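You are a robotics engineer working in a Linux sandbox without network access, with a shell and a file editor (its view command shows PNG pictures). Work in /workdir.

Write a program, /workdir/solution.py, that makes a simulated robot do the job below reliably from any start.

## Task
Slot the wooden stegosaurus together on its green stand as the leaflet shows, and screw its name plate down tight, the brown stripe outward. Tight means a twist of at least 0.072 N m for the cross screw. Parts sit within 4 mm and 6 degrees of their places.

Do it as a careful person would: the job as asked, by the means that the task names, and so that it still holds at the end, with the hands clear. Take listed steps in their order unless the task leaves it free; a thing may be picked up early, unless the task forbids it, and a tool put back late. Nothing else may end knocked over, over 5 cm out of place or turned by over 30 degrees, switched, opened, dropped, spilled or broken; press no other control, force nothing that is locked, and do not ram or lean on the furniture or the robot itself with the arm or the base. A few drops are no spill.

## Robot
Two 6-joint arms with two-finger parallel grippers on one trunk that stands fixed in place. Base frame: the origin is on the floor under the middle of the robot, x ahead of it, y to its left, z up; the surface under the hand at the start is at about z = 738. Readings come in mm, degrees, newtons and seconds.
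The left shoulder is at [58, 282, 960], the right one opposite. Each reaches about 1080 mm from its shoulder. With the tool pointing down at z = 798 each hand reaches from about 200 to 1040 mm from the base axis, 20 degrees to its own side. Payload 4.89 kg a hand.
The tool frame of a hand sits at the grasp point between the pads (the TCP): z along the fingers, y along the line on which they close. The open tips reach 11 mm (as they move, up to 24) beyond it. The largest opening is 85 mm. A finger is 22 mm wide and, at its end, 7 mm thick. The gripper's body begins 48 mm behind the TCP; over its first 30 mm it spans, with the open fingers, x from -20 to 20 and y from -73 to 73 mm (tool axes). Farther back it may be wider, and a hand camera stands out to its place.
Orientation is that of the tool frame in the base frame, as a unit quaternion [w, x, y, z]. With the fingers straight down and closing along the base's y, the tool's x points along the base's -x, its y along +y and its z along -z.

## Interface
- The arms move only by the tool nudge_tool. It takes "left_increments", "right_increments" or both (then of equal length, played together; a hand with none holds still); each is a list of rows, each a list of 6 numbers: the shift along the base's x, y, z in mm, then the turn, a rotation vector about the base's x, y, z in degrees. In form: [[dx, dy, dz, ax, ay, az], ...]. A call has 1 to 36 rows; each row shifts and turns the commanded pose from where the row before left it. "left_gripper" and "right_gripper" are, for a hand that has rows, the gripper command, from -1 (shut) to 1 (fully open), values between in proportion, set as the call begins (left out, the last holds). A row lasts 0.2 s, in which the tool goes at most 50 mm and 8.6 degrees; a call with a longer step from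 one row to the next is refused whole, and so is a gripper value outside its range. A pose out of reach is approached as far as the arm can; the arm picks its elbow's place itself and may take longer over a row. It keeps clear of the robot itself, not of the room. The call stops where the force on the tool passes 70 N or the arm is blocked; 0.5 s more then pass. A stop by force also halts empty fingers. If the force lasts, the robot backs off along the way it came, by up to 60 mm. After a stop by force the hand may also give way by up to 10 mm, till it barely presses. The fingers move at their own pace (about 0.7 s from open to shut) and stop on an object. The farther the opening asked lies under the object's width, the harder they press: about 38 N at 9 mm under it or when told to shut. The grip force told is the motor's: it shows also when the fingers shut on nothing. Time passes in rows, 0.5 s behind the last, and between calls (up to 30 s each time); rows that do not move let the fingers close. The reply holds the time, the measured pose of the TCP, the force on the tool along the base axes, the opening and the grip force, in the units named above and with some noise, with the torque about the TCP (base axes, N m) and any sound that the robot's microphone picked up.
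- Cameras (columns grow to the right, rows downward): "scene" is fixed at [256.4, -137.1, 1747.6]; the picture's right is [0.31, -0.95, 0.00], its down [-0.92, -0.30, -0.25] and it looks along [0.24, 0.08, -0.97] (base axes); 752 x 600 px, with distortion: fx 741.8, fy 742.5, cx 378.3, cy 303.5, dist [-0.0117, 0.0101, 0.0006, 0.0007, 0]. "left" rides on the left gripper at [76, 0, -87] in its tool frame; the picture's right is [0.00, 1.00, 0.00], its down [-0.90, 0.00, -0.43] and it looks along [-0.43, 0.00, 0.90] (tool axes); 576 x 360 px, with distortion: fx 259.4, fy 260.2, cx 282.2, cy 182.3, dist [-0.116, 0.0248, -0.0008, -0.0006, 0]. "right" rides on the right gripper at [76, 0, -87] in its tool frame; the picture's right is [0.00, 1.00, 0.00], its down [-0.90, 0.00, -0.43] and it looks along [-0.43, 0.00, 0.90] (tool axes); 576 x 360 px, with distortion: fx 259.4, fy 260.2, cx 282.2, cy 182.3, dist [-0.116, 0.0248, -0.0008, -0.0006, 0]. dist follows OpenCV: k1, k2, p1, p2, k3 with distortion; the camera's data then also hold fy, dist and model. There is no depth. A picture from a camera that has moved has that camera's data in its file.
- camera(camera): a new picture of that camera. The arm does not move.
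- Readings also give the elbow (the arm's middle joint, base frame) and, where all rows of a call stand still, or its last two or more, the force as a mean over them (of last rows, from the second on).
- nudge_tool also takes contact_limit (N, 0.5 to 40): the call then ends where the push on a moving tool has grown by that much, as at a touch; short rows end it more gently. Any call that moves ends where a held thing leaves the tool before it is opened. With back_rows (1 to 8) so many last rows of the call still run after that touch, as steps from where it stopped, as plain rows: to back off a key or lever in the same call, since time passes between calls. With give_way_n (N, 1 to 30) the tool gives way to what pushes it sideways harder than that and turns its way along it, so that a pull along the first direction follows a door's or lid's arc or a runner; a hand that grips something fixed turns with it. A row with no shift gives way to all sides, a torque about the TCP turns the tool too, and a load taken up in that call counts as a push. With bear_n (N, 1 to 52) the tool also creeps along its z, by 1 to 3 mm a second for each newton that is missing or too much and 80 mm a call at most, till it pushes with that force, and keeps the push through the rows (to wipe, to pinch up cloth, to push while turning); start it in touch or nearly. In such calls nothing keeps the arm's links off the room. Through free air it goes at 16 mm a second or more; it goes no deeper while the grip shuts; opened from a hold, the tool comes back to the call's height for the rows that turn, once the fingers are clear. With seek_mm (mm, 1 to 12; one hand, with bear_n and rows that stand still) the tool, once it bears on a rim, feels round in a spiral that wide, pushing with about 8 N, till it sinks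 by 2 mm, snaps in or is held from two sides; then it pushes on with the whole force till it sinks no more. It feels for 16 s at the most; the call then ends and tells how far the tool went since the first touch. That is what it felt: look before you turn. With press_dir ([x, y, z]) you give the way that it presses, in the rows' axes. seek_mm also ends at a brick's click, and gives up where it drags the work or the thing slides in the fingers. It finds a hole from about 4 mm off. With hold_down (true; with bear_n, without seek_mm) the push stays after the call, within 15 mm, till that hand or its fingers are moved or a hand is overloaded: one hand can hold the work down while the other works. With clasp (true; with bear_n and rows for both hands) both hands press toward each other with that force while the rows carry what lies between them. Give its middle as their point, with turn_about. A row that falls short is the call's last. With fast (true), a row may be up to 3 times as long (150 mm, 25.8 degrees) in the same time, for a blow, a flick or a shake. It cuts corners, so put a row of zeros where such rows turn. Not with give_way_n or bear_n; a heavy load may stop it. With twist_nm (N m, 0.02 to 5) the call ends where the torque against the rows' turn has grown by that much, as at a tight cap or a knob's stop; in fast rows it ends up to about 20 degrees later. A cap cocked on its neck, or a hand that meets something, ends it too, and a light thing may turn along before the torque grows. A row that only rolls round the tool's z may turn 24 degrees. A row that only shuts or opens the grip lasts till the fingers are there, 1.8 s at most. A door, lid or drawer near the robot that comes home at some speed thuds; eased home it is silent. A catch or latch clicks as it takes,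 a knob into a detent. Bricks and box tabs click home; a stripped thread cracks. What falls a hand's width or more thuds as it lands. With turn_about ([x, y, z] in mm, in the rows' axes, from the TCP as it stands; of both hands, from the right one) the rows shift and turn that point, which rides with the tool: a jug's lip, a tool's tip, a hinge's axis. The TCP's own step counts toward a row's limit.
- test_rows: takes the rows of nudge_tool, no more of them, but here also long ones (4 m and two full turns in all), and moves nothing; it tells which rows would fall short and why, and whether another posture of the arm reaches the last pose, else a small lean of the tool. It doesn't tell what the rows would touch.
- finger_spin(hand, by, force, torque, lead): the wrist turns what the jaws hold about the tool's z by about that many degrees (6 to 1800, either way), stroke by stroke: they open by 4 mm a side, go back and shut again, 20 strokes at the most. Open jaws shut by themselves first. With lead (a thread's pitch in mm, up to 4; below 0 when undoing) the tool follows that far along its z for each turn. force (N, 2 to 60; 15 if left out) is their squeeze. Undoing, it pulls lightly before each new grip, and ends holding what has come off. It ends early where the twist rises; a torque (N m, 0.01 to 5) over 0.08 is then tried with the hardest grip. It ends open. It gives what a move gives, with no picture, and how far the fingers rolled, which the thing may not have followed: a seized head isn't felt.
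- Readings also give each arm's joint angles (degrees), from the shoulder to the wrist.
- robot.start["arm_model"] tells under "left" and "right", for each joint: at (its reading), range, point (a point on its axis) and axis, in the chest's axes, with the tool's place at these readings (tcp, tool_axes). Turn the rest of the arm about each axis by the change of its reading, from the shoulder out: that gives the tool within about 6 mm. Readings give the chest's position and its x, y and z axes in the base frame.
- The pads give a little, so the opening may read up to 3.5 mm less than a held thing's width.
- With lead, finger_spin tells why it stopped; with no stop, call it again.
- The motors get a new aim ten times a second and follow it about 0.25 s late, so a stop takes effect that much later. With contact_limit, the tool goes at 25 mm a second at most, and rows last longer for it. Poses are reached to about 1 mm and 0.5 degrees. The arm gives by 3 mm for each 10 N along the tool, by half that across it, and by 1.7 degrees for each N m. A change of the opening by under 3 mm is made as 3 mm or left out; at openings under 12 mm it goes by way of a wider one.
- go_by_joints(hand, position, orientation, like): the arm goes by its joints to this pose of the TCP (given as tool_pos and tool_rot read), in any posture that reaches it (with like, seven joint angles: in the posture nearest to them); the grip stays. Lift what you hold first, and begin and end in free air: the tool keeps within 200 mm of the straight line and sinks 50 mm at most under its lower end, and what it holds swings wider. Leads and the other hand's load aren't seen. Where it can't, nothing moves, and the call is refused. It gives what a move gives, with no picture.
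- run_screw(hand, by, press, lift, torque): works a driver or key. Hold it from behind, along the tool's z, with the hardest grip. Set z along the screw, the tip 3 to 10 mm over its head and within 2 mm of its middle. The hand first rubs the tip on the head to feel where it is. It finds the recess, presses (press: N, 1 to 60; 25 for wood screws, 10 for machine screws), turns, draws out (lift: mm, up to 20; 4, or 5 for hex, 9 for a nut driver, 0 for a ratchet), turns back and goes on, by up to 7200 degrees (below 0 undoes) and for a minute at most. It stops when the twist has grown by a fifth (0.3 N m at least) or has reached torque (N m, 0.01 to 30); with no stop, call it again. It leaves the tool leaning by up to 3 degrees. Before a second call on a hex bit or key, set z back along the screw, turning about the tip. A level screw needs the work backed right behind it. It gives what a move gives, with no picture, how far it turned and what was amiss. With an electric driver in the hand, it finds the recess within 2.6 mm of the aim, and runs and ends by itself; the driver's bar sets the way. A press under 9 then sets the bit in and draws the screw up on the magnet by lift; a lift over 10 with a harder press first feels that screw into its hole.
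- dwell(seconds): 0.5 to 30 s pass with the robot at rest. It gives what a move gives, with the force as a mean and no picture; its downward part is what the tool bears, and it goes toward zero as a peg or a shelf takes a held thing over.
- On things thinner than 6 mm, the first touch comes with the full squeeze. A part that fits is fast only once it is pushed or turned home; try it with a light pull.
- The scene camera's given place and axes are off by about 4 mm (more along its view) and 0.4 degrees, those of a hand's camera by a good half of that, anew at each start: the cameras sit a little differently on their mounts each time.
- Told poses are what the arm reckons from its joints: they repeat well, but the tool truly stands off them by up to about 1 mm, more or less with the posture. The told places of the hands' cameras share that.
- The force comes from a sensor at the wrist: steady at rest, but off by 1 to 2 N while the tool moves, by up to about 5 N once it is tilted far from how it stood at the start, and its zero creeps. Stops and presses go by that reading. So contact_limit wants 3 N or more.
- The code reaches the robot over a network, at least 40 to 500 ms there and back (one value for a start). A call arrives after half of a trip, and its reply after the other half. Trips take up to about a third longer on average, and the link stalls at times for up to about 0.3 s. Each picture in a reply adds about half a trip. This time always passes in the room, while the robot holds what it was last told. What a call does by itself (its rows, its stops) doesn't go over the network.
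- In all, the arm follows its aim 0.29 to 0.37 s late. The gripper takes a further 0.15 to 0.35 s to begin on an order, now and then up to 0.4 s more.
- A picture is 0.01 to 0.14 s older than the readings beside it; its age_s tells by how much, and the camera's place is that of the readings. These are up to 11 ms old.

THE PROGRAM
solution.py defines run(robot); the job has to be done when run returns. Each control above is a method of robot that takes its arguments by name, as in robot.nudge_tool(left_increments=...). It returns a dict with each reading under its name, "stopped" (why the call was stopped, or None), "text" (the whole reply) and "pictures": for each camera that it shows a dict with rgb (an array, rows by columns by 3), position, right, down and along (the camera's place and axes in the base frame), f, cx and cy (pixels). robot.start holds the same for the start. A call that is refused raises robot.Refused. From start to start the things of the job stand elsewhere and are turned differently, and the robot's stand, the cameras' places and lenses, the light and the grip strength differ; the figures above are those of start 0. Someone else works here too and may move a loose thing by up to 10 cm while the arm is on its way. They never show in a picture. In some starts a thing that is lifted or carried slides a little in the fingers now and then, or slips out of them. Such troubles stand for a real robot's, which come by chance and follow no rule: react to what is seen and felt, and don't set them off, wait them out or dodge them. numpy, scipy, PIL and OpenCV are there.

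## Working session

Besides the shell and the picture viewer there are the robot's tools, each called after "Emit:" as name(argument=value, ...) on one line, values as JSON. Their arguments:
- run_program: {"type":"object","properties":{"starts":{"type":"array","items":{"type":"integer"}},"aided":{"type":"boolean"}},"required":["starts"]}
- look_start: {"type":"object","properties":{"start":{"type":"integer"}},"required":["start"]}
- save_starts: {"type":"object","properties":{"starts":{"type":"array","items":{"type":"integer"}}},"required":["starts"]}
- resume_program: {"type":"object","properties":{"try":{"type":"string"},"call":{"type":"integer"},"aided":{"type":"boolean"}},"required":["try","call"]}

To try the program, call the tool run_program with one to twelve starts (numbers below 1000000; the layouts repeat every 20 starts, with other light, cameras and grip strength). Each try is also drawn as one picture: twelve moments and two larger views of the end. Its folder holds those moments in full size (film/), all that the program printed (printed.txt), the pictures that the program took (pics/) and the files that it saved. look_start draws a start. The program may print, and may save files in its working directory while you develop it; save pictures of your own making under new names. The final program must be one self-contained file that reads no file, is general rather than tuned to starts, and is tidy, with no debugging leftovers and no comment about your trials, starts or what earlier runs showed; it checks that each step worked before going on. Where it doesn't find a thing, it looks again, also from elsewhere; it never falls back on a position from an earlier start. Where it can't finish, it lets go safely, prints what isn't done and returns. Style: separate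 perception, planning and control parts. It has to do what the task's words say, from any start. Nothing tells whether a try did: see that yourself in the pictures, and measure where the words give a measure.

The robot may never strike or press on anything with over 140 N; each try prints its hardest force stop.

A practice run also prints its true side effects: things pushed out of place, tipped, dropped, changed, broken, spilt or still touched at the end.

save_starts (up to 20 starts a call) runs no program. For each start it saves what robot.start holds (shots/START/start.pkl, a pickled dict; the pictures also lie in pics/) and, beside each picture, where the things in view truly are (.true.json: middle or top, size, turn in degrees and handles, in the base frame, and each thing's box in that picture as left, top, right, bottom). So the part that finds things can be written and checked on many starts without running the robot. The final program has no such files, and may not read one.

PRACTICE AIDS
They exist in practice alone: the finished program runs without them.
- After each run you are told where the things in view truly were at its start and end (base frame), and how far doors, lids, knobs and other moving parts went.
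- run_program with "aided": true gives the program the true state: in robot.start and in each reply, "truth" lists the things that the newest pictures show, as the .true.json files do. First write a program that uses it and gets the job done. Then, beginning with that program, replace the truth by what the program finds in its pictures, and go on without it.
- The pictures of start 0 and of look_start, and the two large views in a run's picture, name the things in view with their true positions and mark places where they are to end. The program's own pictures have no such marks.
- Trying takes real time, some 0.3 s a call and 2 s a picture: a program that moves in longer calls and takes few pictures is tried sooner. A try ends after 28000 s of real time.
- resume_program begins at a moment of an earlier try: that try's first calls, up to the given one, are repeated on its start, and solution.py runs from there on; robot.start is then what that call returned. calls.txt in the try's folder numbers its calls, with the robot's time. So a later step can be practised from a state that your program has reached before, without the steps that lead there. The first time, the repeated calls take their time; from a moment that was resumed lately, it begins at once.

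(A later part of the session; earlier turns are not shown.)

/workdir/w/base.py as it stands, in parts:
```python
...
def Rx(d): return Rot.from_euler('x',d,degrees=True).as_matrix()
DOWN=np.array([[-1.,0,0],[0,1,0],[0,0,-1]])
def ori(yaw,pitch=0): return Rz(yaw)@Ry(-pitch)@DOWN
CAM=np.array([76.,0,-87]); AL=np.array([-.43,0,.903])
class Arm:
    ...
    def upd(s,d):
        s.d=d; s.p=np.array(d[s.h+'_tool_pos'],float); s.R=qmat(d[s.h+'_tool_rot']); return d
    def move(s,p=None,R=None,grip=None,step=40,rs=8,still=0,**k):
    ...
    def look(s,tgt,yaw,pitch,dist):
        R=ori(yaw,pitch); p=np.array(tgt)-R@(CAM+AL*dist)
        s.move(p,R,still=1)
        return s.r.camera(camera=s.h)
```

View /workdir/runs/003_start6/film.png

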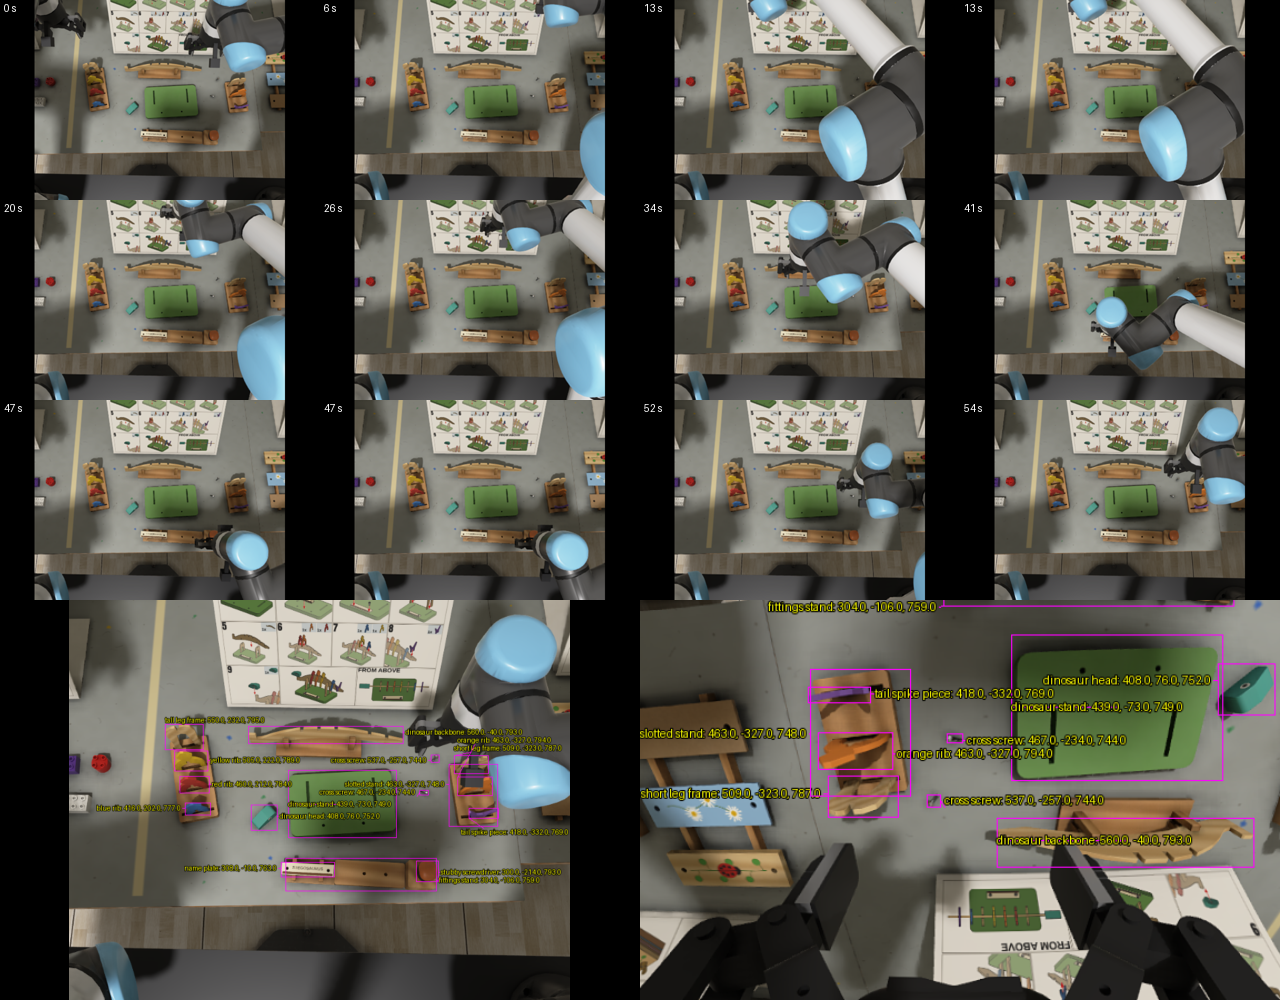

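```bash
cd /workdir; cat > w/u.py <<'E'
import numpy as np, cv2, json, glob, pickle
def load(path):
    path=path.replace('.png','').replace('.json','')
    d=json.load(open(path+'.json')); d['rgb']=cv2.imread(path+'.png')[:,:,::-1].copy()
    for k in('position','right','down','along','dist'): d[k]=np.array(d[k],float)
    return d
def proj(c,P):
    P=np.asarray(P,float)-c['position']; x=P@c['right'];y=P@c['down'];z=P@c['along']; x=x/z;y=y/z
    k1,k2,p1,p2,k3=c['dist']; r=x*x+y*y; g=1+k1*r+k2*r*r+k3*r**3
    return np.stack([c['f']*(x*g+2*p1*x*y+p2*(r+2*x*x))+c['cx'],c['fy']*(y*g+p1*(r+2*y*y)+2*p2*x*y)+c['cy']],-1)
def rect(c,o,u,v,ur,vr,res):
    a=np.arange(ur[0],ur[1],res);b=np.arange(vr[1],vr[0],-res)
    P=np.array(o,float)+a[None,:,None]*np.array(u,float)+b[:,None,None]*np.array(v,float)
    q=proj(c,P).astype(np.float32)
    return cv2.remap(c['rgb'],q[...,0],q[...,1],cv2.INTER_CUBIC)
def save(n,im): cv2.imwrite('/workdir/w/'+n+'.png',np.clip(im,0,255).astype(np.uint8)[:,:,::-1] if im.ndim==3 else im)
def grid(ims,n):
    h=max(i.shape[0] for i in ims);w=max(i.shape[1] for i in ims)
    ims=[np.pad(i if i.ndim==3 else np.dstack([i]*3),((0,h-i.shape[0]),(0,w-i.shape[1]),(0,0))) for i in ims]
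    ims+= [ims[0]*0]*(-len(ims)%n)
    return np.vstack([np.hstack(ims[i:i+n]) for i in range(0,len(ims),n)])
def pics(run,cam='*'): return sorted(glob.glob(f'/workdir/runs/{run}*/pics/*_{cam}.png'))
E
cd w; python3 -c "
from u import *
P=[load(p) for p in pics('003','right')[1:]]
save('a',grid([p['rgb'][::-1,::-1] for p in (P[2],P[1],P[5],P[6],P[10],P[9])],2))
"
```

```text
(no output)
```

View /workdir/w/a.png

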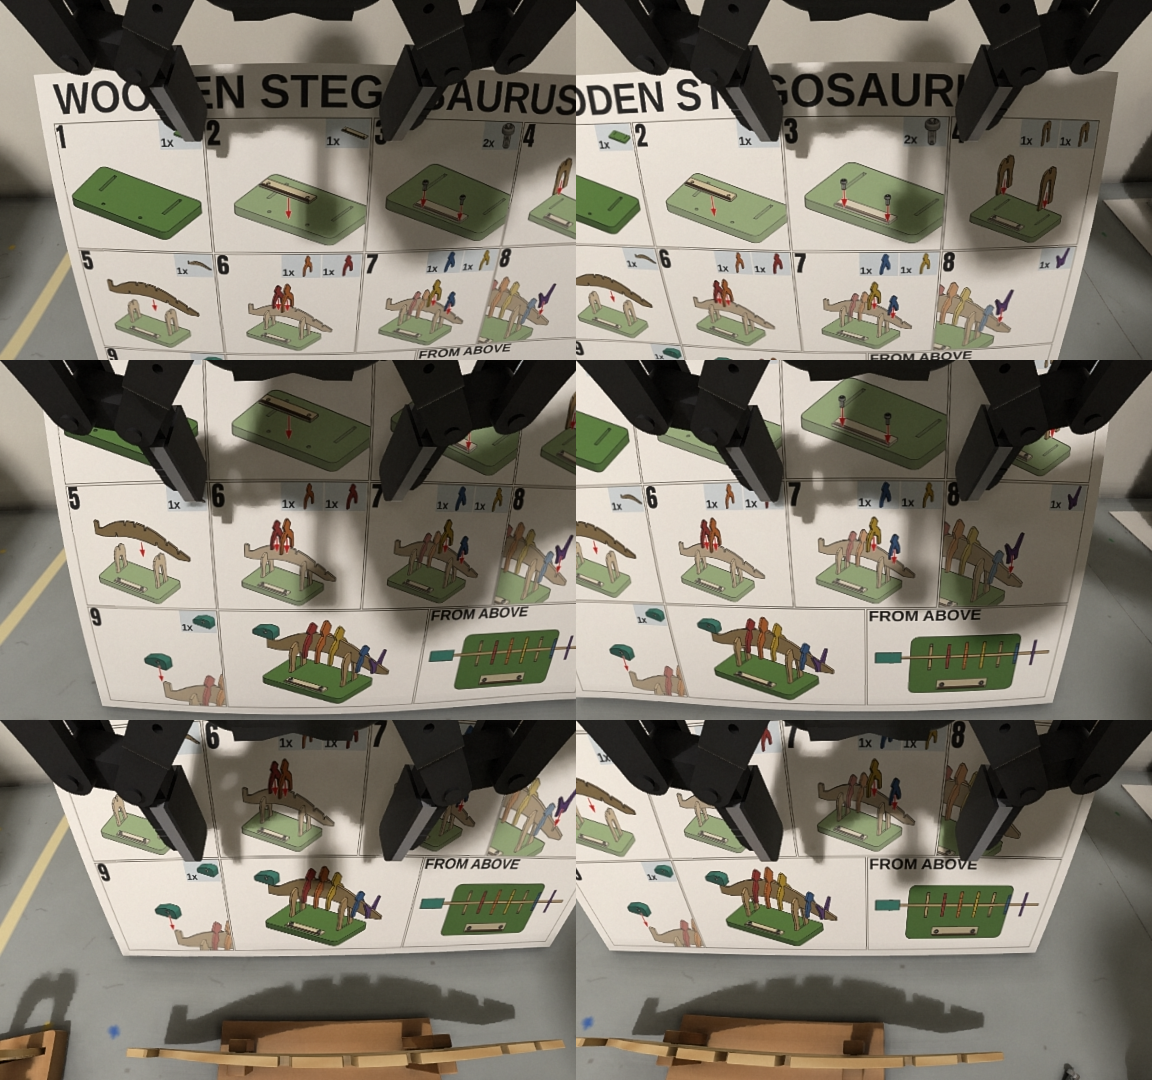

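```bash
cd /workdir/w; python3 -c "
from u import *
P=[load(p) for p in pics('003','right')[1:]]
def crop(p,x0,y0,x1,y1,k=4): return cv2.resize(p['rgb'][::-1,::-1][y0:y1,x0:x1],None,fx=k,fy=k,interpolation=cv2.INTER_CUBIC)
save('a',grid([crop(P[6],110,240,300,350),crop(P[6],290,240,480,350),crop(P[5],60,130,250,250),crop(P[0],210,115,400,250)],2))
save('b',grid([p['rgb'][::-1,::-1] for p in P[12:18]],2))
"
```

```text
(no output)
```

View /workdir/w/a.png

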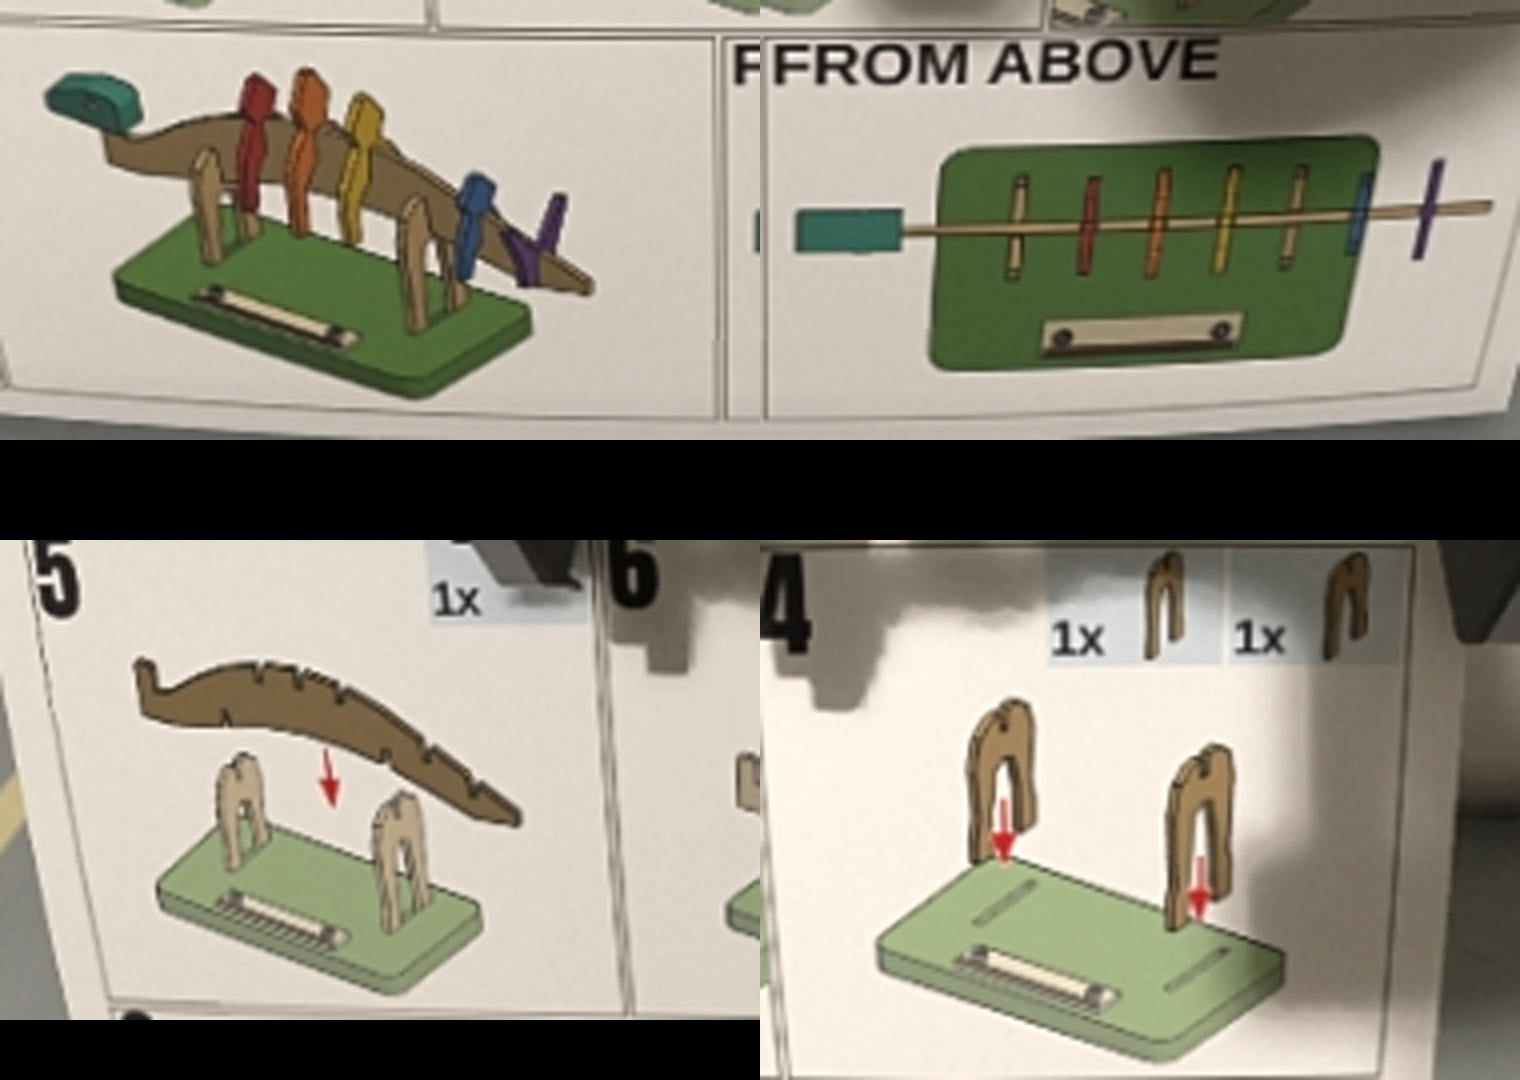

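View /workdir/w/b.png

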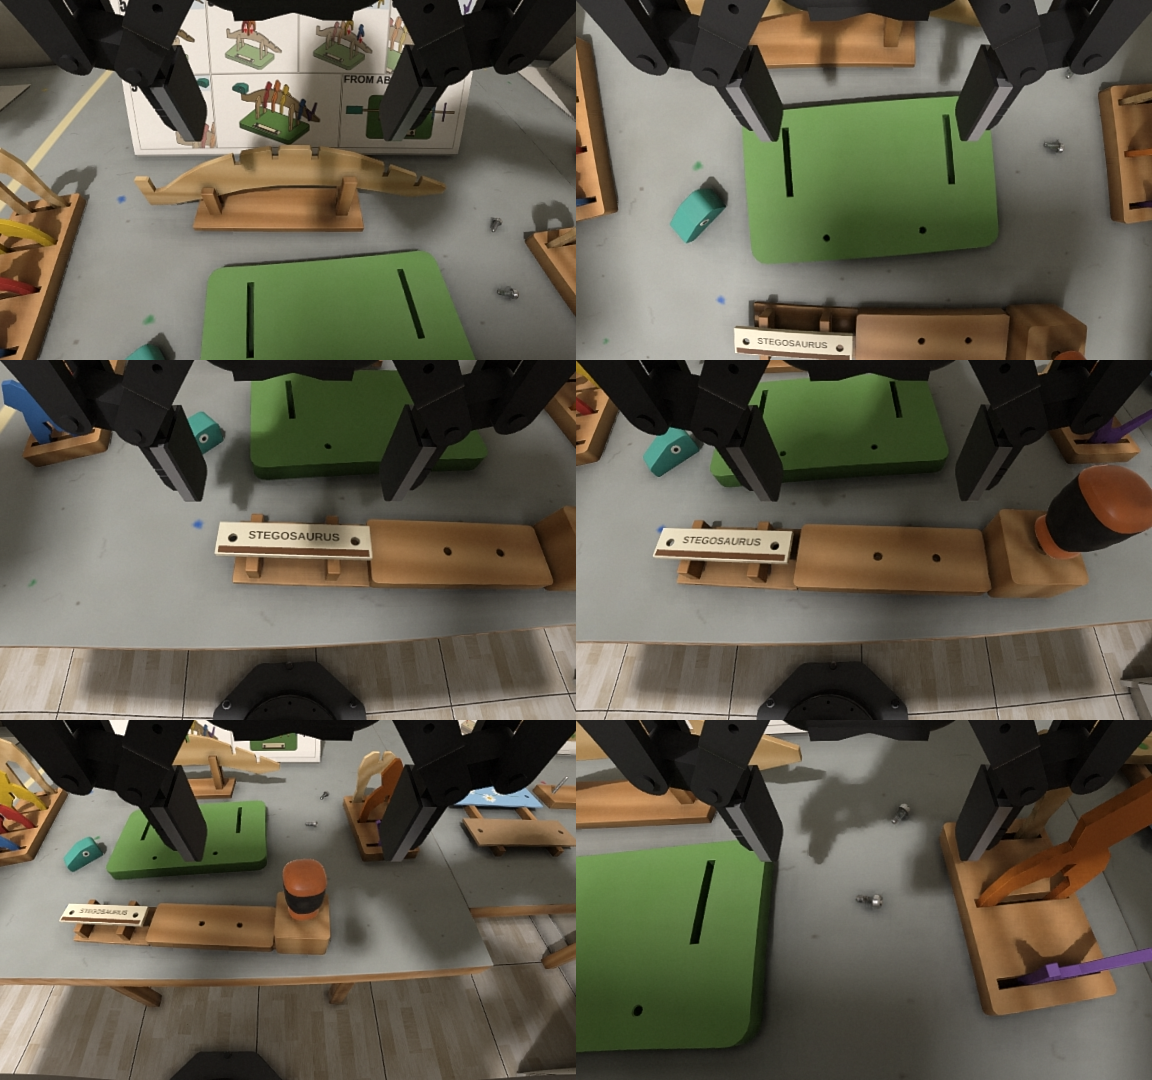

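```bash
cd /workdir; cat >> w/base.py <<'E'
    def cam_at(s,tgt,along,down,dist,shot=True):
        a=np.array(along,float);a/=np.linalg.norm(a);d=np.array(down,float);d-=a*(a@d);d/=np.linalg.norm(d)
        z=.903*a-.43*d;x=-.43*a-.903*d;z/=np.linalg.norm(z);x/=np.linalg.norm(x)
        R=np.c_[x,np.cross(z,x),z]
        s.move(np.array(tgt)-a*dist-R@CAM,R,still=1)
        if shot: return s.shot()
    def shot(s,tag=''):
        d=s.r.camera(camera=s.h); LOG.append(dict(tag=TAG[0]+tag,h=s.h,pic=d['pictures'][s.h],st={k:v for k,v in LAST[0].items() if k!='pictures'},truth=d.get('truth')))
        return d
    def grip(s,w,n=6): return s.move(grip=w,still=n)
LOG=[];TAG=[''];LAST=[None]
def dump(): pickle.dump(LOG,open('log.pkl','wb'))
E
sed -i 's/s.d=d; s.p=/LAST[0]=d; s.d=d; s.p=/; s/return s.r.camera(camera=s.h)$/return s.shot()/' w/base.py
cat w/base.py > solution.py; cat >> solution.py <<'E'
def run(robot):
    try: go(robot)
    finally: dump()
def go(robot):
    L=Arm(robot,'left');R=Arm(robot,'right')
    home={'left':[450,330,1030],'right':[450,-380,1030]}
    L.move(home['left'])
    for A in (R,L):
        TAG[0]='cal'
        for yaw,pit,d in ((0,-25,200),(0,5,190),(80,-10,210),(150 if A is L else 120,-20,220),(40,-25,300),(-80,-10,210),(-150 if A is R else -110,-20,220)):
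            A.look([439,-73,757],yaw,pit,d)
        A.move(home[A.h],ori(0))
    S=np.array([430,-30,980.])
    parts=[('short',R,L,[509,-323,829],6,22),('orange',R,L,[463,-327,843],6,16),('tail',R,L,[418,-332,793],6,30),
      ('tall',L,R,[550,232,846],12,22),('yellow',L,R,[505,222,834],12,16),('red',L,R,[460,212,823],12,16),('blue',L,R,[416,202,809],12,16)]
    for n,A,B,top,yaw,dep in parts:
        print('==',n); TAG[0]=n
        sg=1 if A is R else -1
        G=ori(yaw+90*sg); p=np.array(top,float)+[0,0,24.4-dep]
        A.move(p+[0,0,130],ori(yaw),grip=85)
        A.look(np.array(top)-[0,0,35],yaw,15,215)
        A.move(p+[0,0,130],G,grip=22); A.move(p+[0,0,50],G); A.shot()
        A.move(p,G,step=10,contact_limit=8); A.grip(0); p=A.p.copy(); A.move(p+[0,0,25],G,step=5); A.shot()
        A.move(p+[0,0,160],G)
        H=Rx(45*sg)@DOWN
        A.move(S-H[:,2]*50,H)
        B.cam_at(S,-H[:,1]*sg,H[:,2],145)
        B.cam_at(S,Rot.from_rotvec(H[:,2]*.4).apply(-H[:,1]*sg),H[:,2],170)
        if n in('blue',):
            B.cam_at(S-H[:,2]*90,-H[:,1]*sg,H[:,2],230)
        B.move(B.p+[0,sg*120,30])
        A.move(p+[0,0,160],G); A.move(p+[0,0,20],G); A.move(p,G,step=3,contact_limit=8); A.grip(22); A.move(p+[0,0,130],G)
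E
```

```text
(no output)
```

Emit:
run_program(starts=[6], aided=true)

```text
start 6: the program ran to its end; ended at 350 s after 187 calls; force stops 0; side effects: none; picture: runs/004_start6/film.png
truly, at the start (base frame, mm): dinosaur stand middle [439.0, -73.0, 749.0], turned -86.0 degrees; short leg frame middle [509.0, -323.0, 787.0], turned 6.0 degrees; tall leg frame middle [550.0, 232.0, 795.0], turned 12.0 degrees; red rib middle [460.0, 212.0, 784.0], turned 12.0 degrees; orange rib middle [463.0, -327.0, 794.0], turned 6.0 degrees; yellow rib middle [505.0, 222.0, 789.0], turned 12.0 degrees; blue rib middle [416.0, 202.0, 777.0], turned 12.0 degrees; tail spike piece middle [418.0, -332.0, 769.0], turned 6.0 degrees; dinosaur backbone middle [560.0, -40.0, 793.0], turned -90.0 degrees; dinosaur head middle [408.0, 76.0, 752.0], turned -47.0 degrees; name plate middle [308.0, -10.0, 763.0], turned -92.0 degrees; cross screw middle [467.0, -234.0, 744.0], turned 23.0 degrees; cross screw middle [537.0, -257.0, 744.0], turned 137.0 degrees; backbone rest middle [560.0, -26.0, 771.0], turned -90.0 degrees; slotted stand middle [483.0, 217.0, 748.0], turned -78.0 degrees; stegosaurus leaflet middle [737.0, -47.0, 873.0], turned -90.0 degrees
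truly, at the end (base frame, mm): dinosaur stand middle [439.0, -73.0, 749.0], turned -86.0 degrees; short leg frame middle [509.0, -323.0, 787.0], turned 6.0 degrees; tall leg frame middle [550.0, 233.0, 795.0], turned 12.0 degrees; red rib middle [461.0, 212.0, 784.0], turned 12.0 degrees; orange rib middle [463.0, -328.0, 794.0], turned 6.0 degrees; yellow rib middle [505.0, 223.0, 789.0], turned 12.0 degrees; blue rib middle [415.0, 205.0, 777.0], turned 12.0 degrees; tail spike piece middle [418.0, -332.0, 769.0], turned 6.0 degrees; dinosaur backbone middle [560.0, -40.0, 793.0], turned -90.0 degrees; dinosaur head middle [408.0, 76.0, 752.0], turned -47.0 degrees; name plate middle [308.0, -10.0, 763.0], turned -92.0 degrees; cross screw middle [467.0, -234.0, 744.0], turned 23.0 degrees; cross screw middle [537.0, -257.0, 744.0], turned 137.0 degrees; stubby screwdriver middle [300.0, -214.0, 793.0], turned 84.0 degrees; slotted stand middle [483.0, 217.0, 748.0], turned -78.0 degrees; fittings stand middle [304.0, -106.0, 759.0], turned -92.0 degrees
.09 -0.07] F [0.4, 0.0, 0.5] w 4.9 stopped in row 6 (left hand): the force on the tool changed by as much as was asked; the commanded pose now lies on the row's line, as far along as the tool got
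left t 307.1 want [460.6 211.8 841.6] err [0. 0. 0.] [0. 0. 0.] F [0.0, 0.0, 0.6] w 22.0 
left t 308.9 want [460.4 212.1 961.6] err [-0.6 -0.1  0.3] [0.31 0.2  0.34] F [0.0, 0.1, -0.5] w 22.0 
== blue
left t 312.2 want [416.  202.  947.4] err [-0.2  0.6  0.1] [ 0.04 -0.34 -0.18] F [0.4, -0.1, 0.0] w 85.1 
left t 313.9 want [373.3 192.9 873.2] err [-0.63 -0.13 -0.74] [-0.08  0.2  -0.08] F [0.9, 0.1, 0.5] w 85.1 
left t 317.7 want [416.  202.  947.4] err [ 0.5  0.9 -0.1] [ 0.09 -0.07 -0.07] F [0.2, 0.2, -0.3] w 22.0 
left t 319.1 want [416.  202.  867.4] err [-0.1 -0.5  0.3] [-0.07 -0.09  0.02] F [0.5, 0.3, 0.2] w 22.0 
left t 322.5 want [416.  202.  817.4] err [ 0.2  0.5 -0.3] [-0.32 -0.03  0.02] F [0.3, -0.1, -0.1] w 22.0 
left t 325.5 want [416.2 202.5 817.1] err [-0.1  0.   0.1] [ 0.09 -0.07  0.  ] F [0.2, 0.0, 0.1] w 4.9 
left t 327.4 want [416.1 202.5 842.2] err [-0.4 -0.1 -0.7] [0.2  0.43 0.02] F [0.3, 0.1, -0.2] w 4.9 
left t 329.6 want [416.1 202.5 977.2] err [-0.3 -0.3  0.5] [ 0.02 -0.16  0.09] F [0.1, 0.0, 0.0] w 4.9 
left t 333.0 want [ 430.     5.4 1015.4] err [ 1.   -0.26 -0.26] [ 0.08 -0.02  0.26] F [0.8, 0.4, -0.3] w 4.9 
right t 334.1 want [430.  -76.  981.8] err [  -3.7  -105.35  -18.01] [ -1.87  43.49 -64.31] F [-0.8, -0.4, 0.0] w 22.0 
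right t 335.7 want [407.1 -90.4 996.2] err [ 19.09 -88.95 -31.31] [ 13.44  55.34 -49.03] F [-0.4, -1.0, 0.4] w 22.0 
right t 337.2 want [ 430.   -72.4 1105.6] err [  -2.8  -104.08 -139.66] [ -1.48  42.03 -63.3 ] F [-0.8, -0.3, 0.3] w 22.0 
right t 338.9 want [ 427.2 -296.5  995.9] err [-1.000e-01  1.191e+02 -2.920e+01] [0.1  0.   0.04] F [-0.4, -0.6, 0.1] w 22.0 
left t 342.2 want [416.1 202.5 977.2] err [ 0.7 -0.6 -0.7] [ 0.16  0.02 -0.07] F [0.2, 0.1, 0.1] w 4.9 
left t 343.9 want [416.1 202.5 837.2] err [-0.5  0.1 -0.5] [0.14 0.18 0.02] F [0.1, -0.1, -0.1] w 4.9 
left t 345.8 want [416.1 202.5 817.2] err [-0.3  0.3  9.7] [0.   0.   0.02] F [0.8, 0.6, 0.1] w 4.9 stopped in row 6 (left hand): the force on the tool changed by as much as was asked; the commanded pose now lies on the row's line, as far along as the tool got
left t 348.5 want [415.8 202.8 826.9] err [0.  0.  0.1] [0. 0. 0.] F [0.2, 0.3, 0.4] w 22.0 
left t 350.2 want [416.1 202.5 947.2] err [-0.2 -0.1  0.9] [0.   0.   0.02] F [0.4, 0.3, -0.2] w 22.0
```

```bash
cd /workdir; python3 - <<'E'
import re
for l in open('runs/004_start6/printed.txt'):
    m=re.search(r'err \[(.*?)\] \[(.*?)\]',l)
    if not m: print(l.strip()); continue
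    e=max(abs(float(x)) for x in (m[1]+' '+m[2]).split())
    if e>2 or 'stopped' in l: print(l.strip()[:150])
E
cd w; python3 -c "
from u import *
L=pickle.load(open('../runs/004_start6/log.pkl','rb'))
print([(i,l['tag'],l['h'][0]) for i,l in enumerate(L)])
print(L[17]['st']['text'])
save('a',grid([L[i]['pic']['rgb'][::-1,::-1] for i in (14,15,16,17,24,26)],2))
"
```

```text
left t 42.8 want [421.1 -62.6 868.3] err [ 3.84 -0.16 -1.39] [  1.94   1.   -14.6 ] F [1.6, 0.1, -0.4] w 85.1
== short
right t 96.4 want [ 509.  -322.6  831.7] err [ 0.6 -0.7 10.2] [ 0.01 -0.16  0.08] F [0.3, 0.1, 1.0] w 4.9 stopped in row 6 (right hand): the force on 
== orange
right t 138.7 want [ 462.8 -327.3  851.5] err [0.8 0.  9.7] [ 0.01 -0.16  0.08] F [-0.4, 0.5, 0.7] w 4.9 stopped in row 6 (right hand): the force on t
== tail
right t 156.3 want [ 418.  -332.   787.4] err [ 0.  -0.1 16.6] [ 0.1  -0.4  -0.09] F [0.0, -0.4, 0.5] w 22.3 stopped in row 6 (right hand): the force 
right t 159.0 want [ 418.  -332.1  804. ] err [1.  0.1 2.6] [ 0.03 -0.49 -0.  ] F [1.3, -0.5, 5.5] w 0.0
right t 160.9 want [ 419.  -332.   831.6] err [-1.   0.  -2.6] [ 0.05  0.57 -0.09] F [-0.2, 0.2, -0.5] w 0.0
== tall
right t 213.0 want [430.  -76.  981.8] err [  -5.   -113.95  -20.61] [ -2.44  46.07 -65.69] F [-0.7, -0.6, 1.3] w 22.0
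right t 214.5 want [407.1 -90.4 996.2] err [ 18.19 -97.85 -35.11] [ 12.9   58.06 -50.91] F [-0.4, -1.0, 0.5] w 22.0
right t 216.1 want [ 425.3 -308.2  991.1] err [  0.8 119.  -29. ] [ 0.   -0.   -0.38] F [-0.4, -0.6, 0.6] w 22.0
left t 223.3 want [550.5 232.4 847.9] err [ 0.4  0.5 10.2] [0.   0.   0.34] F [0.6, 0.1, 0.9] w 4.9 stopped in row 6 (left hand): the force on the too
== yellow
right t 253.5 want [430.  -76.  981.8] err [  -3.8  -111.15  -20.11] [ -2.45  44.99 -65.38] F [-0.7, -1.1, 0.5] w 22.0
right t 255.0 want [407.1 -90.4 996.2] err [ 18.69 -93.45 -33.21] [ 13.12  57.12 -50.17] F [-0.6, -0.9, 0.8] w 22.0
right t 256.6 want [ 425.8 -303.8  993. ] err [ 1.000e-01  1.178e+02 -3.040e+01] [-0.07  0.14 -0.1 ] F [-1.1, -0.6, 0.6] w 22.0
left t 263.9 want [505.5 221.7 842.4] err [ 0.5 -0.4  9.8] [-0.14 -0.18 -0.23] F [0.6, -0.2, 0.5] w 4.9 stopped in row 6 (left hand): the force on the
== red
right t 293.9 want [430.  -76.  981.8] err [  -4.1  -108.05  -18.81] [ -2.29  44.31 -64.86] F [-0.9, -0.2, 0.6] w 22.0
right t 295.5 want [407.1 -90.4 996.2] err [ 19.49 -90.95 -32.31] [ 13.23  56.29 -49.61] F [-0.8, -0.7, 0.0] w 22.0
right t 297.2 want [ 426.6 -301.3  993.9] err [  0.  118.7 -30.4] [ 0.03 -0.04  0.  ] F [-0.6, -0.6, 0.1] w 22.0
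left t 304.3 want [460.4 212.1 831.6] err [ 0.2 -0.3 10. ] [-0.07 -0.09 -0.07] F [0.4, 0.0, 0.5] w 4.9 stopped in row 6 (left hand): the force on the 
== blue
right t 334.1 want [430.  -76.  981.8] err [  -3.7  -105.35  -18.01] [ -1.87  43.49 -64.31] F [-0.8, -0.4, 0.0] w 22.0
right t 335.7 want [407.1 -90.4 996.2] err [ 19.09 -88.95 -31.31] [ 13.44  55.34 -49.03] F [-0.4, -1.0, 0.4] w 22.0
right t 337.2 want [ 430.   -72.4 1105.6] err [  -2.8  -104.08 -139.66] [ -1.48  42.03 -63.3 ] F [-0.8, -0.3, 0.3] w 22.0
right t 338.9 want [ 427.2 -296.5  995.9] err [-1.000e-01  1.191e+02 -2.920e+01] [0.1  0.   0.04] F [-0.4, -0.6, 0.1] w 22.0
left t 345.8 want [416.1 202.5 817.2] err [-0.3  0.3  9.7] [0.   0.   0.02] F [0.8, 0.6, 0.1] w 4.9 stopped in row 6 (left hand): the force on the too
[(0, 'cal', 'r'), (1, 'cal', 'r'), (2, 'cal', 'r'), (3, 'cal', 'r'), (4, 'cal', 'r'), (5, 'cal', 'r'), (6, 'cal', 'r'), (7, 'cal', 'l'), (8, 'cal', 'l'), (9, 'cal', 'l'), (10, 'cal', 'l'), (11, 'cal', 'l'), (12, 'cal', 'l'), (13, 'cal', 'l'), (14, 'short', 'r'), (15, 'short', 'r'), (16, 'short', 'r'), (17, 'short', 'l'), (18, 'short', 'l'), (19, 'orange', 'r'), (20, 'orange', 'r'), (21, 'orange', 'r'), (22, 'orange', 'l'), (23, 'orange', 'l'), (24, 'tail', 'r'), (25, 'tail', 'r'), (26, 'tail', 'r'), (27, 'tail', 'l'), (28, 'tail', 'l'), (29, 'tall', 'l'), (30, 'tall', 'l'), (31, 'tall', 'l'), (32, 'tall', 'r'), (33, 'tall', 'r'), (34, 'yellow', 'l'), (35, 'yellow', 'l'), (36, 'yellow', 'l'), (37, 'yellow', 'r'), (38, 'yellow', 'r'), (39, 'red', 'l'), (40, 'red', 'l'), (41, 'red', 'l'), (42, 'red', 'r'), (43, 'red', 'r'), (44, 'blue', 'l'), (45, 'blue', 'l'), (46, 'blue', 'l'), (47, 'blue', 'r'), (48, 'blue', 'r'), (49, 'blue', 'r')]
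t: 84.5
left_tool_pos: [431.0, 14.6, 981.8]
left_tool_rot: [-0.408, -0.576, 0.579, -0.409]
left_contact_force: [0.3, 0.9, -0.8]
left_torque: [-0.28, 0.05, -0.14]
left_width: 85.1
left_gripper_force: 0.1
left_joint angles: [6.5, 13.7, 0.0, 136.9, 168.5, 20.4, 108.7]
left_elbow: [160.1, 401.8, 1373.0]
right_tool_pos: [429.7, -65.5, 1014.8]
right_tool_rot: [-0.002, 0.001, 0.923, 0.384]
right_contact_force: [-0.4, -2.0, -0.4]
right_torque: [0.18, -0.06, -0.01]
right_width: 4.9
right_gripper_force: 30.2
right_joint angles: [7.3, -5.3, 0.0, 127.7, 129.5, 45.2, 10.3]
right_elbow: [20.1, -418.0, 1383.0]
left joints allow a turn about the tool's z of: [280.0, -60.0]
chest position: [-0.1, -0.0, 959.9]
chest axes: [[1.0, 0.0, 0.0], [0.0, 1.0, 0.0], [0.0, 0.0, 1.0]]
```

View /workdir/w/a.png

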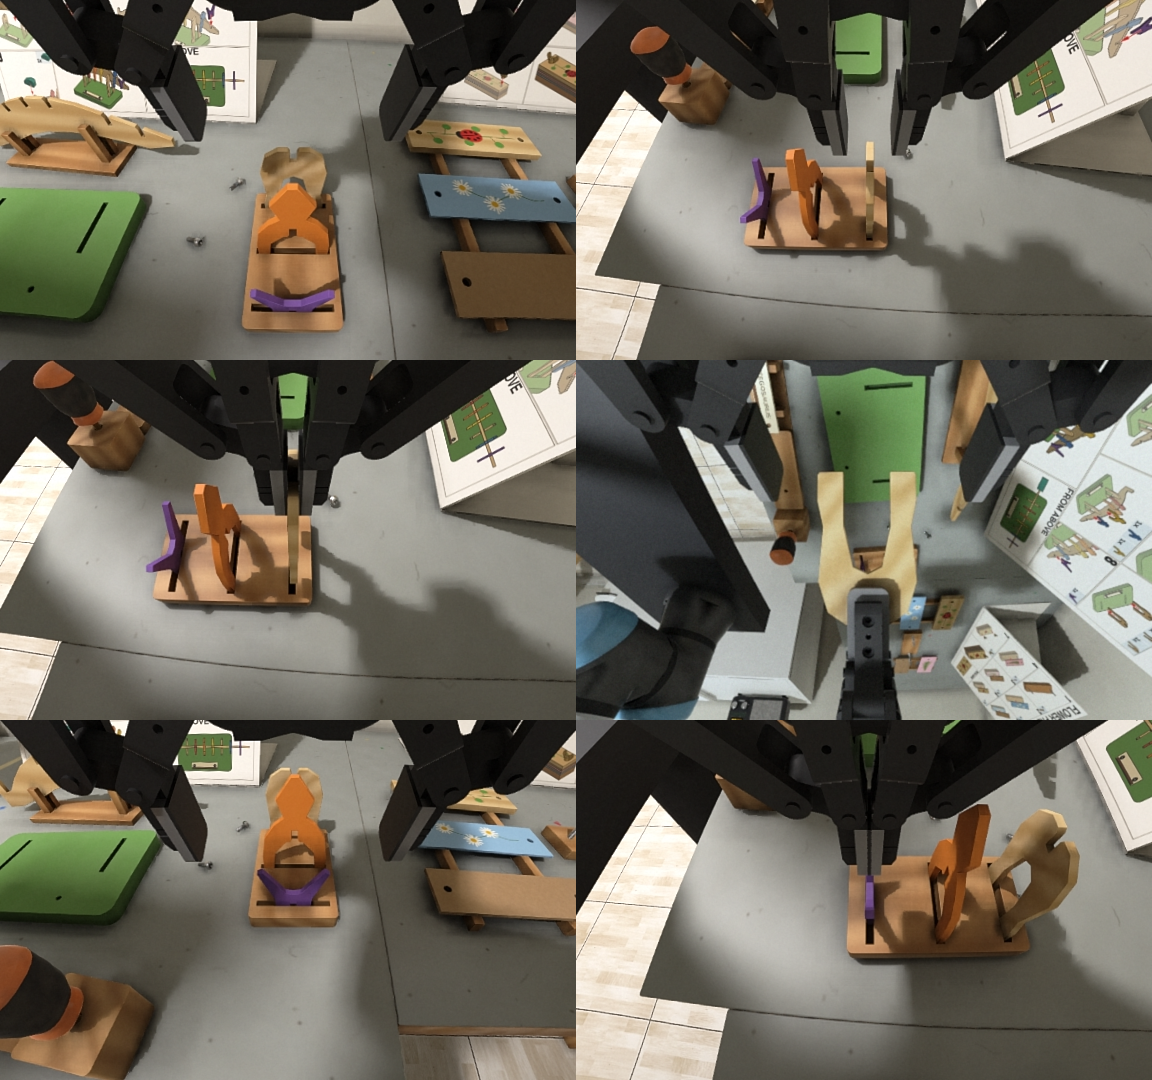

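```bash
cd /workdir/w; python3 -c "
from u import *
L=pickle.load(open('../runs/004_start6/log.pkl','rb'))
print(L[32]['st']['text']); print(L[10]['st']['text'][-500:])
"; sed -n '100,112p' ../runs/004_start6/calls.txt
cd ..; cat w/base.py > solution.py; cat >> solution.py <<'E'
def run(robot):
    R=Arm(robot,'right')
    c=R.p.copy(); R0=R.R.copy()
    def n(d,rows=1,still=0,**k):
        nonlocal c
        d=np.array(d,float); c=c+d
        r=R.upd(robot.nudge_tool(right_increments=[list(map(float,np.r_[d/rows,0,0,0]))]*rows+[[0.]*6]*still,**k))
        print(r['t'],d,still,(R.p-c).round(2),Rot.from_matrix(R.R@R0.T).as_rotvec(degrees=True).round(2),r['right_contact_force'])
    n([-50,0,0],2);n([0,0,0]);n([0,0,0],5)
    for i in range(5): n([.2,0,0])
    for i in range(5): n([-.2,0,0])
    for i in range(4): n([0,.3,0])
    for i in range(4): n([0,0,-1])
    for i in range(4): n([0,0,-3])
    for i in range(4): n([0,0,-10],2)
    for i in range(4): n([0,0,10],2)
    for i in range(4): n([0,0,-10],10)
    for i in range(4): n([0,0,10],10)
    for i in range(3): n([0,0,-10],4,contact_limit=5)
    for i in range(2): n([0,50,0],2);n([0,-50,0],2)
E
```

```text
t: 213.0
left_tool_pos: [430.1, 5.4, 1015.1]
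left_tool_rot: [0.001, 0.002, 0.924, -0.381]
left_contact_force: [1.0, 0.4, -0.8]
left_torque: [-0.18, 0.11, -0.15]
left_width: 4.9
left_gripper_force: 30.3
left_joint angles: [15.8, 0.6, 0.0, 124.3, 140.1, 47.3, 21.6]
left_elbow: [62.0, 412.0, 1385.1]
right_tool_pos: [425.0, -189.9, 961.2]
right_tool_rot: [-0.299, 0.905, -0.006, 0.302]
right_contact_force: [-0.7, -0.6, 1.3]
right_torque: [-0.05, 0.04, -0.04]
right_width: 22.0
right_gripper_force: 0.1
right_joint angles: [-8.8, -13.4, 0.0, 157.2, 179.8, 52.0, -175.3]
right_elbow: [-36.1, -398.2, 1373.0]
right hand out of reach, approached as far as the arm can: row 13 (row 13: joint 6 at its end (1 is at the shoulder); short by 9.0 mm and 7.0 degrees)
right joints allow a turn about the tool's z of: [350.0, 0.0]
chest position: [-0.1, -0.0, 959.9]
chest axes: [[1.0, 0.0, 0.0], [0.0, 1.0, 0.0], [0.0, 0.0, 1.0]]
r); short by 2.0 mm and 7.0 degrees)
right_tool_pos: [448.9, -379.3, 1028.9]
right_tool_rot: [-0.003, 0.001, 1.0, 0.002]
right_contact_force: [0.0, 0.1, -0.4]
right_torque: [-0.02, 0.01, 0.01]
right_width: 85.1
right_gripper_force: 0.0
right_joint angles: [-14.1, -15.1, 0.0, 119.7, 104.3, 89.9, -14.0]
right_elbow: [-44.9, -385.8, 1370.1]
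left joints allow a turn about the tool's z of: [350.0, 0.0]
chest position: [-0.1, -0.0, 959.9]
chest axes: [[1.0, 0.0, 0.0], [0.0, 1.0, 0.0], [0.0, 0.0, 1.0]]
100 191.0 s camera
101 194.5 s nudge_tool
102 195.8 s nudge_tool
103 196.1 s camera
104 199.2 s nudge_tool
105 201.9 s nudge_tool
106 203.9 s nudge_tool
107 204.2 s camera
108 206.2 s nudge_tool
109 209.4 s nudge_tool
110 213.0 s nudge_tool
111 213.3 s camera
112 214.5 s nudge_tool
```

Emit:
run_program(starts=[6])

```text
start 6: the program ran to its end; ended at 74 s after 48 calls; force stops 0; side effects: none; picture: runs/005_start6/film.png
truly, at the start (base frame, mm): dinosaur stand middle [439.0, -73.0, 749.0], turned -86.0 degrees; short leg frame middle [509.0, -323.0, 787.0], turned 6.0 degrees; tall leg frame middle [550.0, 232.0, 795.0], turned 12.0 degrees; red rib middle [460.0, 212.0, 784.0], turned 12.0 degrees; orange rib middle [463.0, -327.0, 794.0], turned 6.0 degrees; yellow rib middle [505.0, 222.0, 789.0], turned 12.0 degrees; blue rib middle [416.0, 202.0, 777.0], turned 12.0 degrees; tail spike piece middle [418.0, -332.0, 769.0], turned 6.0 degrees; dinosaur backbone middle [560.0, -40.0, 793.0], turned -90.0 degrees; dinosaur head middle [408.0, 76.0, 752.0], turned -47.0 degrees; name plate middle [308.0, -10.0, 763.0], turned -92.0 degrees; cross screw middle [467.0, -234.0, 744.0], turned 23.0 degrees; cross screw middle [537.0, -257.0, 744.0], turned 137.0 degrees; backbone rest middle [560.0, -26.0, 771.0], turned -90.0 degrees; slotted stand middle [483.0, 217.0, 748.0], turned -78.0 degrees; stegosaurus leaflet middle [737.0, -47.0, 873.0], turned -90.0 degrees
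truly, at the end (base frame, mm): dinosaur stand middle [439.0, -73.0, 749.0], turned -86.0 degrees; short leg frame middle [509.0, -323.0, 787.0], turned 6.0 degrees; tall leg frame middle [550.0, 232.0, 795.0], turned 12.0 degrees; red rib middle [460.0, 212.0, 784.0], turned 12.0 degrees; orange rib middle [463.0, -327.0, 794.0], turned 6.0 degrees; yellow rib middle [505.0, 222.0, 789.0], turned 12.0 degrees; blue rib middle [416.0, 202.0, 777.0], turned 12.0 degrees; tail spike piece middle [418.0, -332.0, 769.0], turned 6.0 degrees; dinosaur backbone middle [560.0, -40.0, 793.0], turned -90.0 degrees; dinosaur head middle [408.0, 76.0, 752.0], turned -47.0 degrees; name plate middle [308.0, -10.0, 763.0], turned -92.0 degrees; cross screw middle [467.0, -234.0, 744.0], turned 23.0 degrees; cross screw middle [537.0, -257.0, 744.0], turned 137.0 degrees; stubby screwdriver middle [300.0, -214.0, 793.0], turned 84.0 degrees; slotted stand middle [463.0, -327.0, 748.0], turned -84.0 degrees; backbone rest middle [560.0, -26.0, 771.0], turned -90.0 degrees
0. 0. 0.] [0.0, -0.3, -0.1]
15.6 [-0.2  0.   0. ] 0 [-0.5  0.  -0.4] [0. 0. 0.] [-0.1, -0.3, -0.5]
16.8 [0.  0.3 0. ] 0 [-0.4 -0.3 -0.4] [0. 0. 0.] [0.1, -0.1, -0.3]
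18.0 [0.  0.3 0. ] 0 [-0.4 -0.6 -0.4] [0. 0. 0.] [0.2, -0.1, -0.3]
19.1 [0.  0.3 0. ] 0 [-0.2  0.2 -0.2] [0. 0. 0.] [0.0, -0.4, 0.0]
20.2 [0.  0.3 0. ] 0 [-0.2 -0.1 -0.2] [0. 0. 0.] [-0.2, -0.4, -0.4]
21.3 [ 0.  0. -1.] 0 [-0.3 -0.1 -0.1] [0. 0. 0.] [-0.2, -0.4, 0.2]
22.4 [ 0.  0. -1.] 0 [-0.3 -0.2 -0.4] [0. 0. 0.] [0.3, -0.2, 0.1]
23.5 [ 0.  0. -1.] 0 [-0.3 -0.3 -0.5] [0. 0. 0.] [0.1, -0.1, 0.3]
24.6 [ 0.  0. -1.] 0 [-0.4 -0.1 -0.3] [0. 0. 0.] [-0.3, -0.4, 0.1]
25.7 [ 0.  0. -3.] 0 [-0.3 -0.   0.2] [0. 0. 0.] [0.2, 0.0, 0.0]
26.8 [ 0.  0. -3.] 0 [-0.1 -0.2  0.1] [0. 0. 0.] [-0.3, -0.4, 0.4]
27.9 [ 0.  0. -3.] 0 [-0.2  0.1  0.1] [0. 0. 0.] [-0.6, 0.4, 0.1]
29.1 [ 0.  0. -3.] 0 [-0.1  0.1  0. ] [0. 0. 0.] [-0.4, 0.0, 0.2]
30.4 [  0.   0. -10.] 0 [-0.2  0.1 -0.1] [0. 0. 0.] [-0.3, 0.0, 0.9]
31.8 [  0.   0. -10.] 0 [0.  0.1 0.3] [0. 0. 0.] [-0.1, 0.2, 0.7]
33.2 [  0.   0. -10.] 0 [-0.3 -0.1  0.1] [0. 0. 0.] [-0.5, 0.2, 1.0]
34.5 [  0.   0. -10.] 0 [-0.2  0.1 -0.1] [0. 0. 0.] [-0.3, -0.5, 0.5]
35.8 [ 0.  0. 10.] 0 [ 0.6 -0.1  0.2] [0. 0. 0.] [-0.2, -0.2, -0.4]
37.2 [ 0.  0. 10.] 0 [ 0.3 -0.   0.1] [0. 0. 0.] [-0.3, 0.0, -0.8]
38.5 [ 0.  0. 10.] 0 [ 0.1 -0.1 -0.2] [0. 0. 0.] [-0.2, -0.2, -0.2]
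39.8 [ 0.  0. 10.] 0 [ 0.2 -0.   0. ] [0. 0. 0.] [-0.5, 0.0, -0.2]
42.8 [  0.   0. -10.] 0 [0.3 0.1 0. ] [0. 0. 0.] [-0.6, 0.2, 0.7]
45.7 [  0.   0. -10.] 0 [0.3 0.2 0. ] [0. 0. 0.] [-0.1, -0.2, 0.2]
48.6 [  0.   0. -10.] 0 [-0.1  0.4  0.4] [0. 0. 0.] [-0.1, 0.3, 0.5]
51.6 [  0.   0. -10.] 0 [ 0.4  0.4 -0.2] [0. 0. 0.] [-0.5, -0.5, 1.2]
54.5 [ 0.  0. 10.] 0 [-0.1  0.3  0.5] [0. 0. 0.] [-0.3, 0.3, -0.2]
57.4 [ 0.  0. 10.] 0 [ 0.1 -0.1 -0.1] [0. 0. 0.] [0.2, -0.4, -0.4]
60.4 [ 0.  0. 10.] 0 [-0.3 -0.1 -0.3] [0. 0. 0.] [-0.2, -0.1, -0.1]
63.3 [ 0.  0. 10.] 0 [ 0.  -0.1  0.3] [0. 0. 0.] [0.0, 0.2, -0.5]
65.0 [  0.   0. -10.] 0 [-0.1 -0.2  0.3] [0. 0. 0.] [-0.4, -0.1, 0.9]
66.7 [  0.   0. -10.] 0 [0.1 0.1 0.1] [0.   0.   0.11] [-0.1, -0.2, 0.9]
68.5 [  0.   0. -10.] 0 [-0.1  0.2  0. ] [0. 0. 0.] [-0.2, 0.1, 0.6]
69.8 [ 0. 50.  0.] 0 [-0.2 -0.2  0.3] [-0.23  0.    0.  ] [0.0, -0.2, 0.1]
71.1 [  0. -50.   0.] 0 [-0.2  0.2  0.4] [ 0.11 -0.    0.11] [0.0, -0.1, 0.0]
72.4 [ 0. 50.  0.] 0 [-0.3 -0.3  0. ] [-0.23  0.    0.  ] [-0.1, 0.0, -0.5]
73.8 [  0. -50.   0.] 0 [-0.3 -0.1 -0.2] [ 0.11 -0.    0.11] [-0.3, 0.2, 0.5]
```

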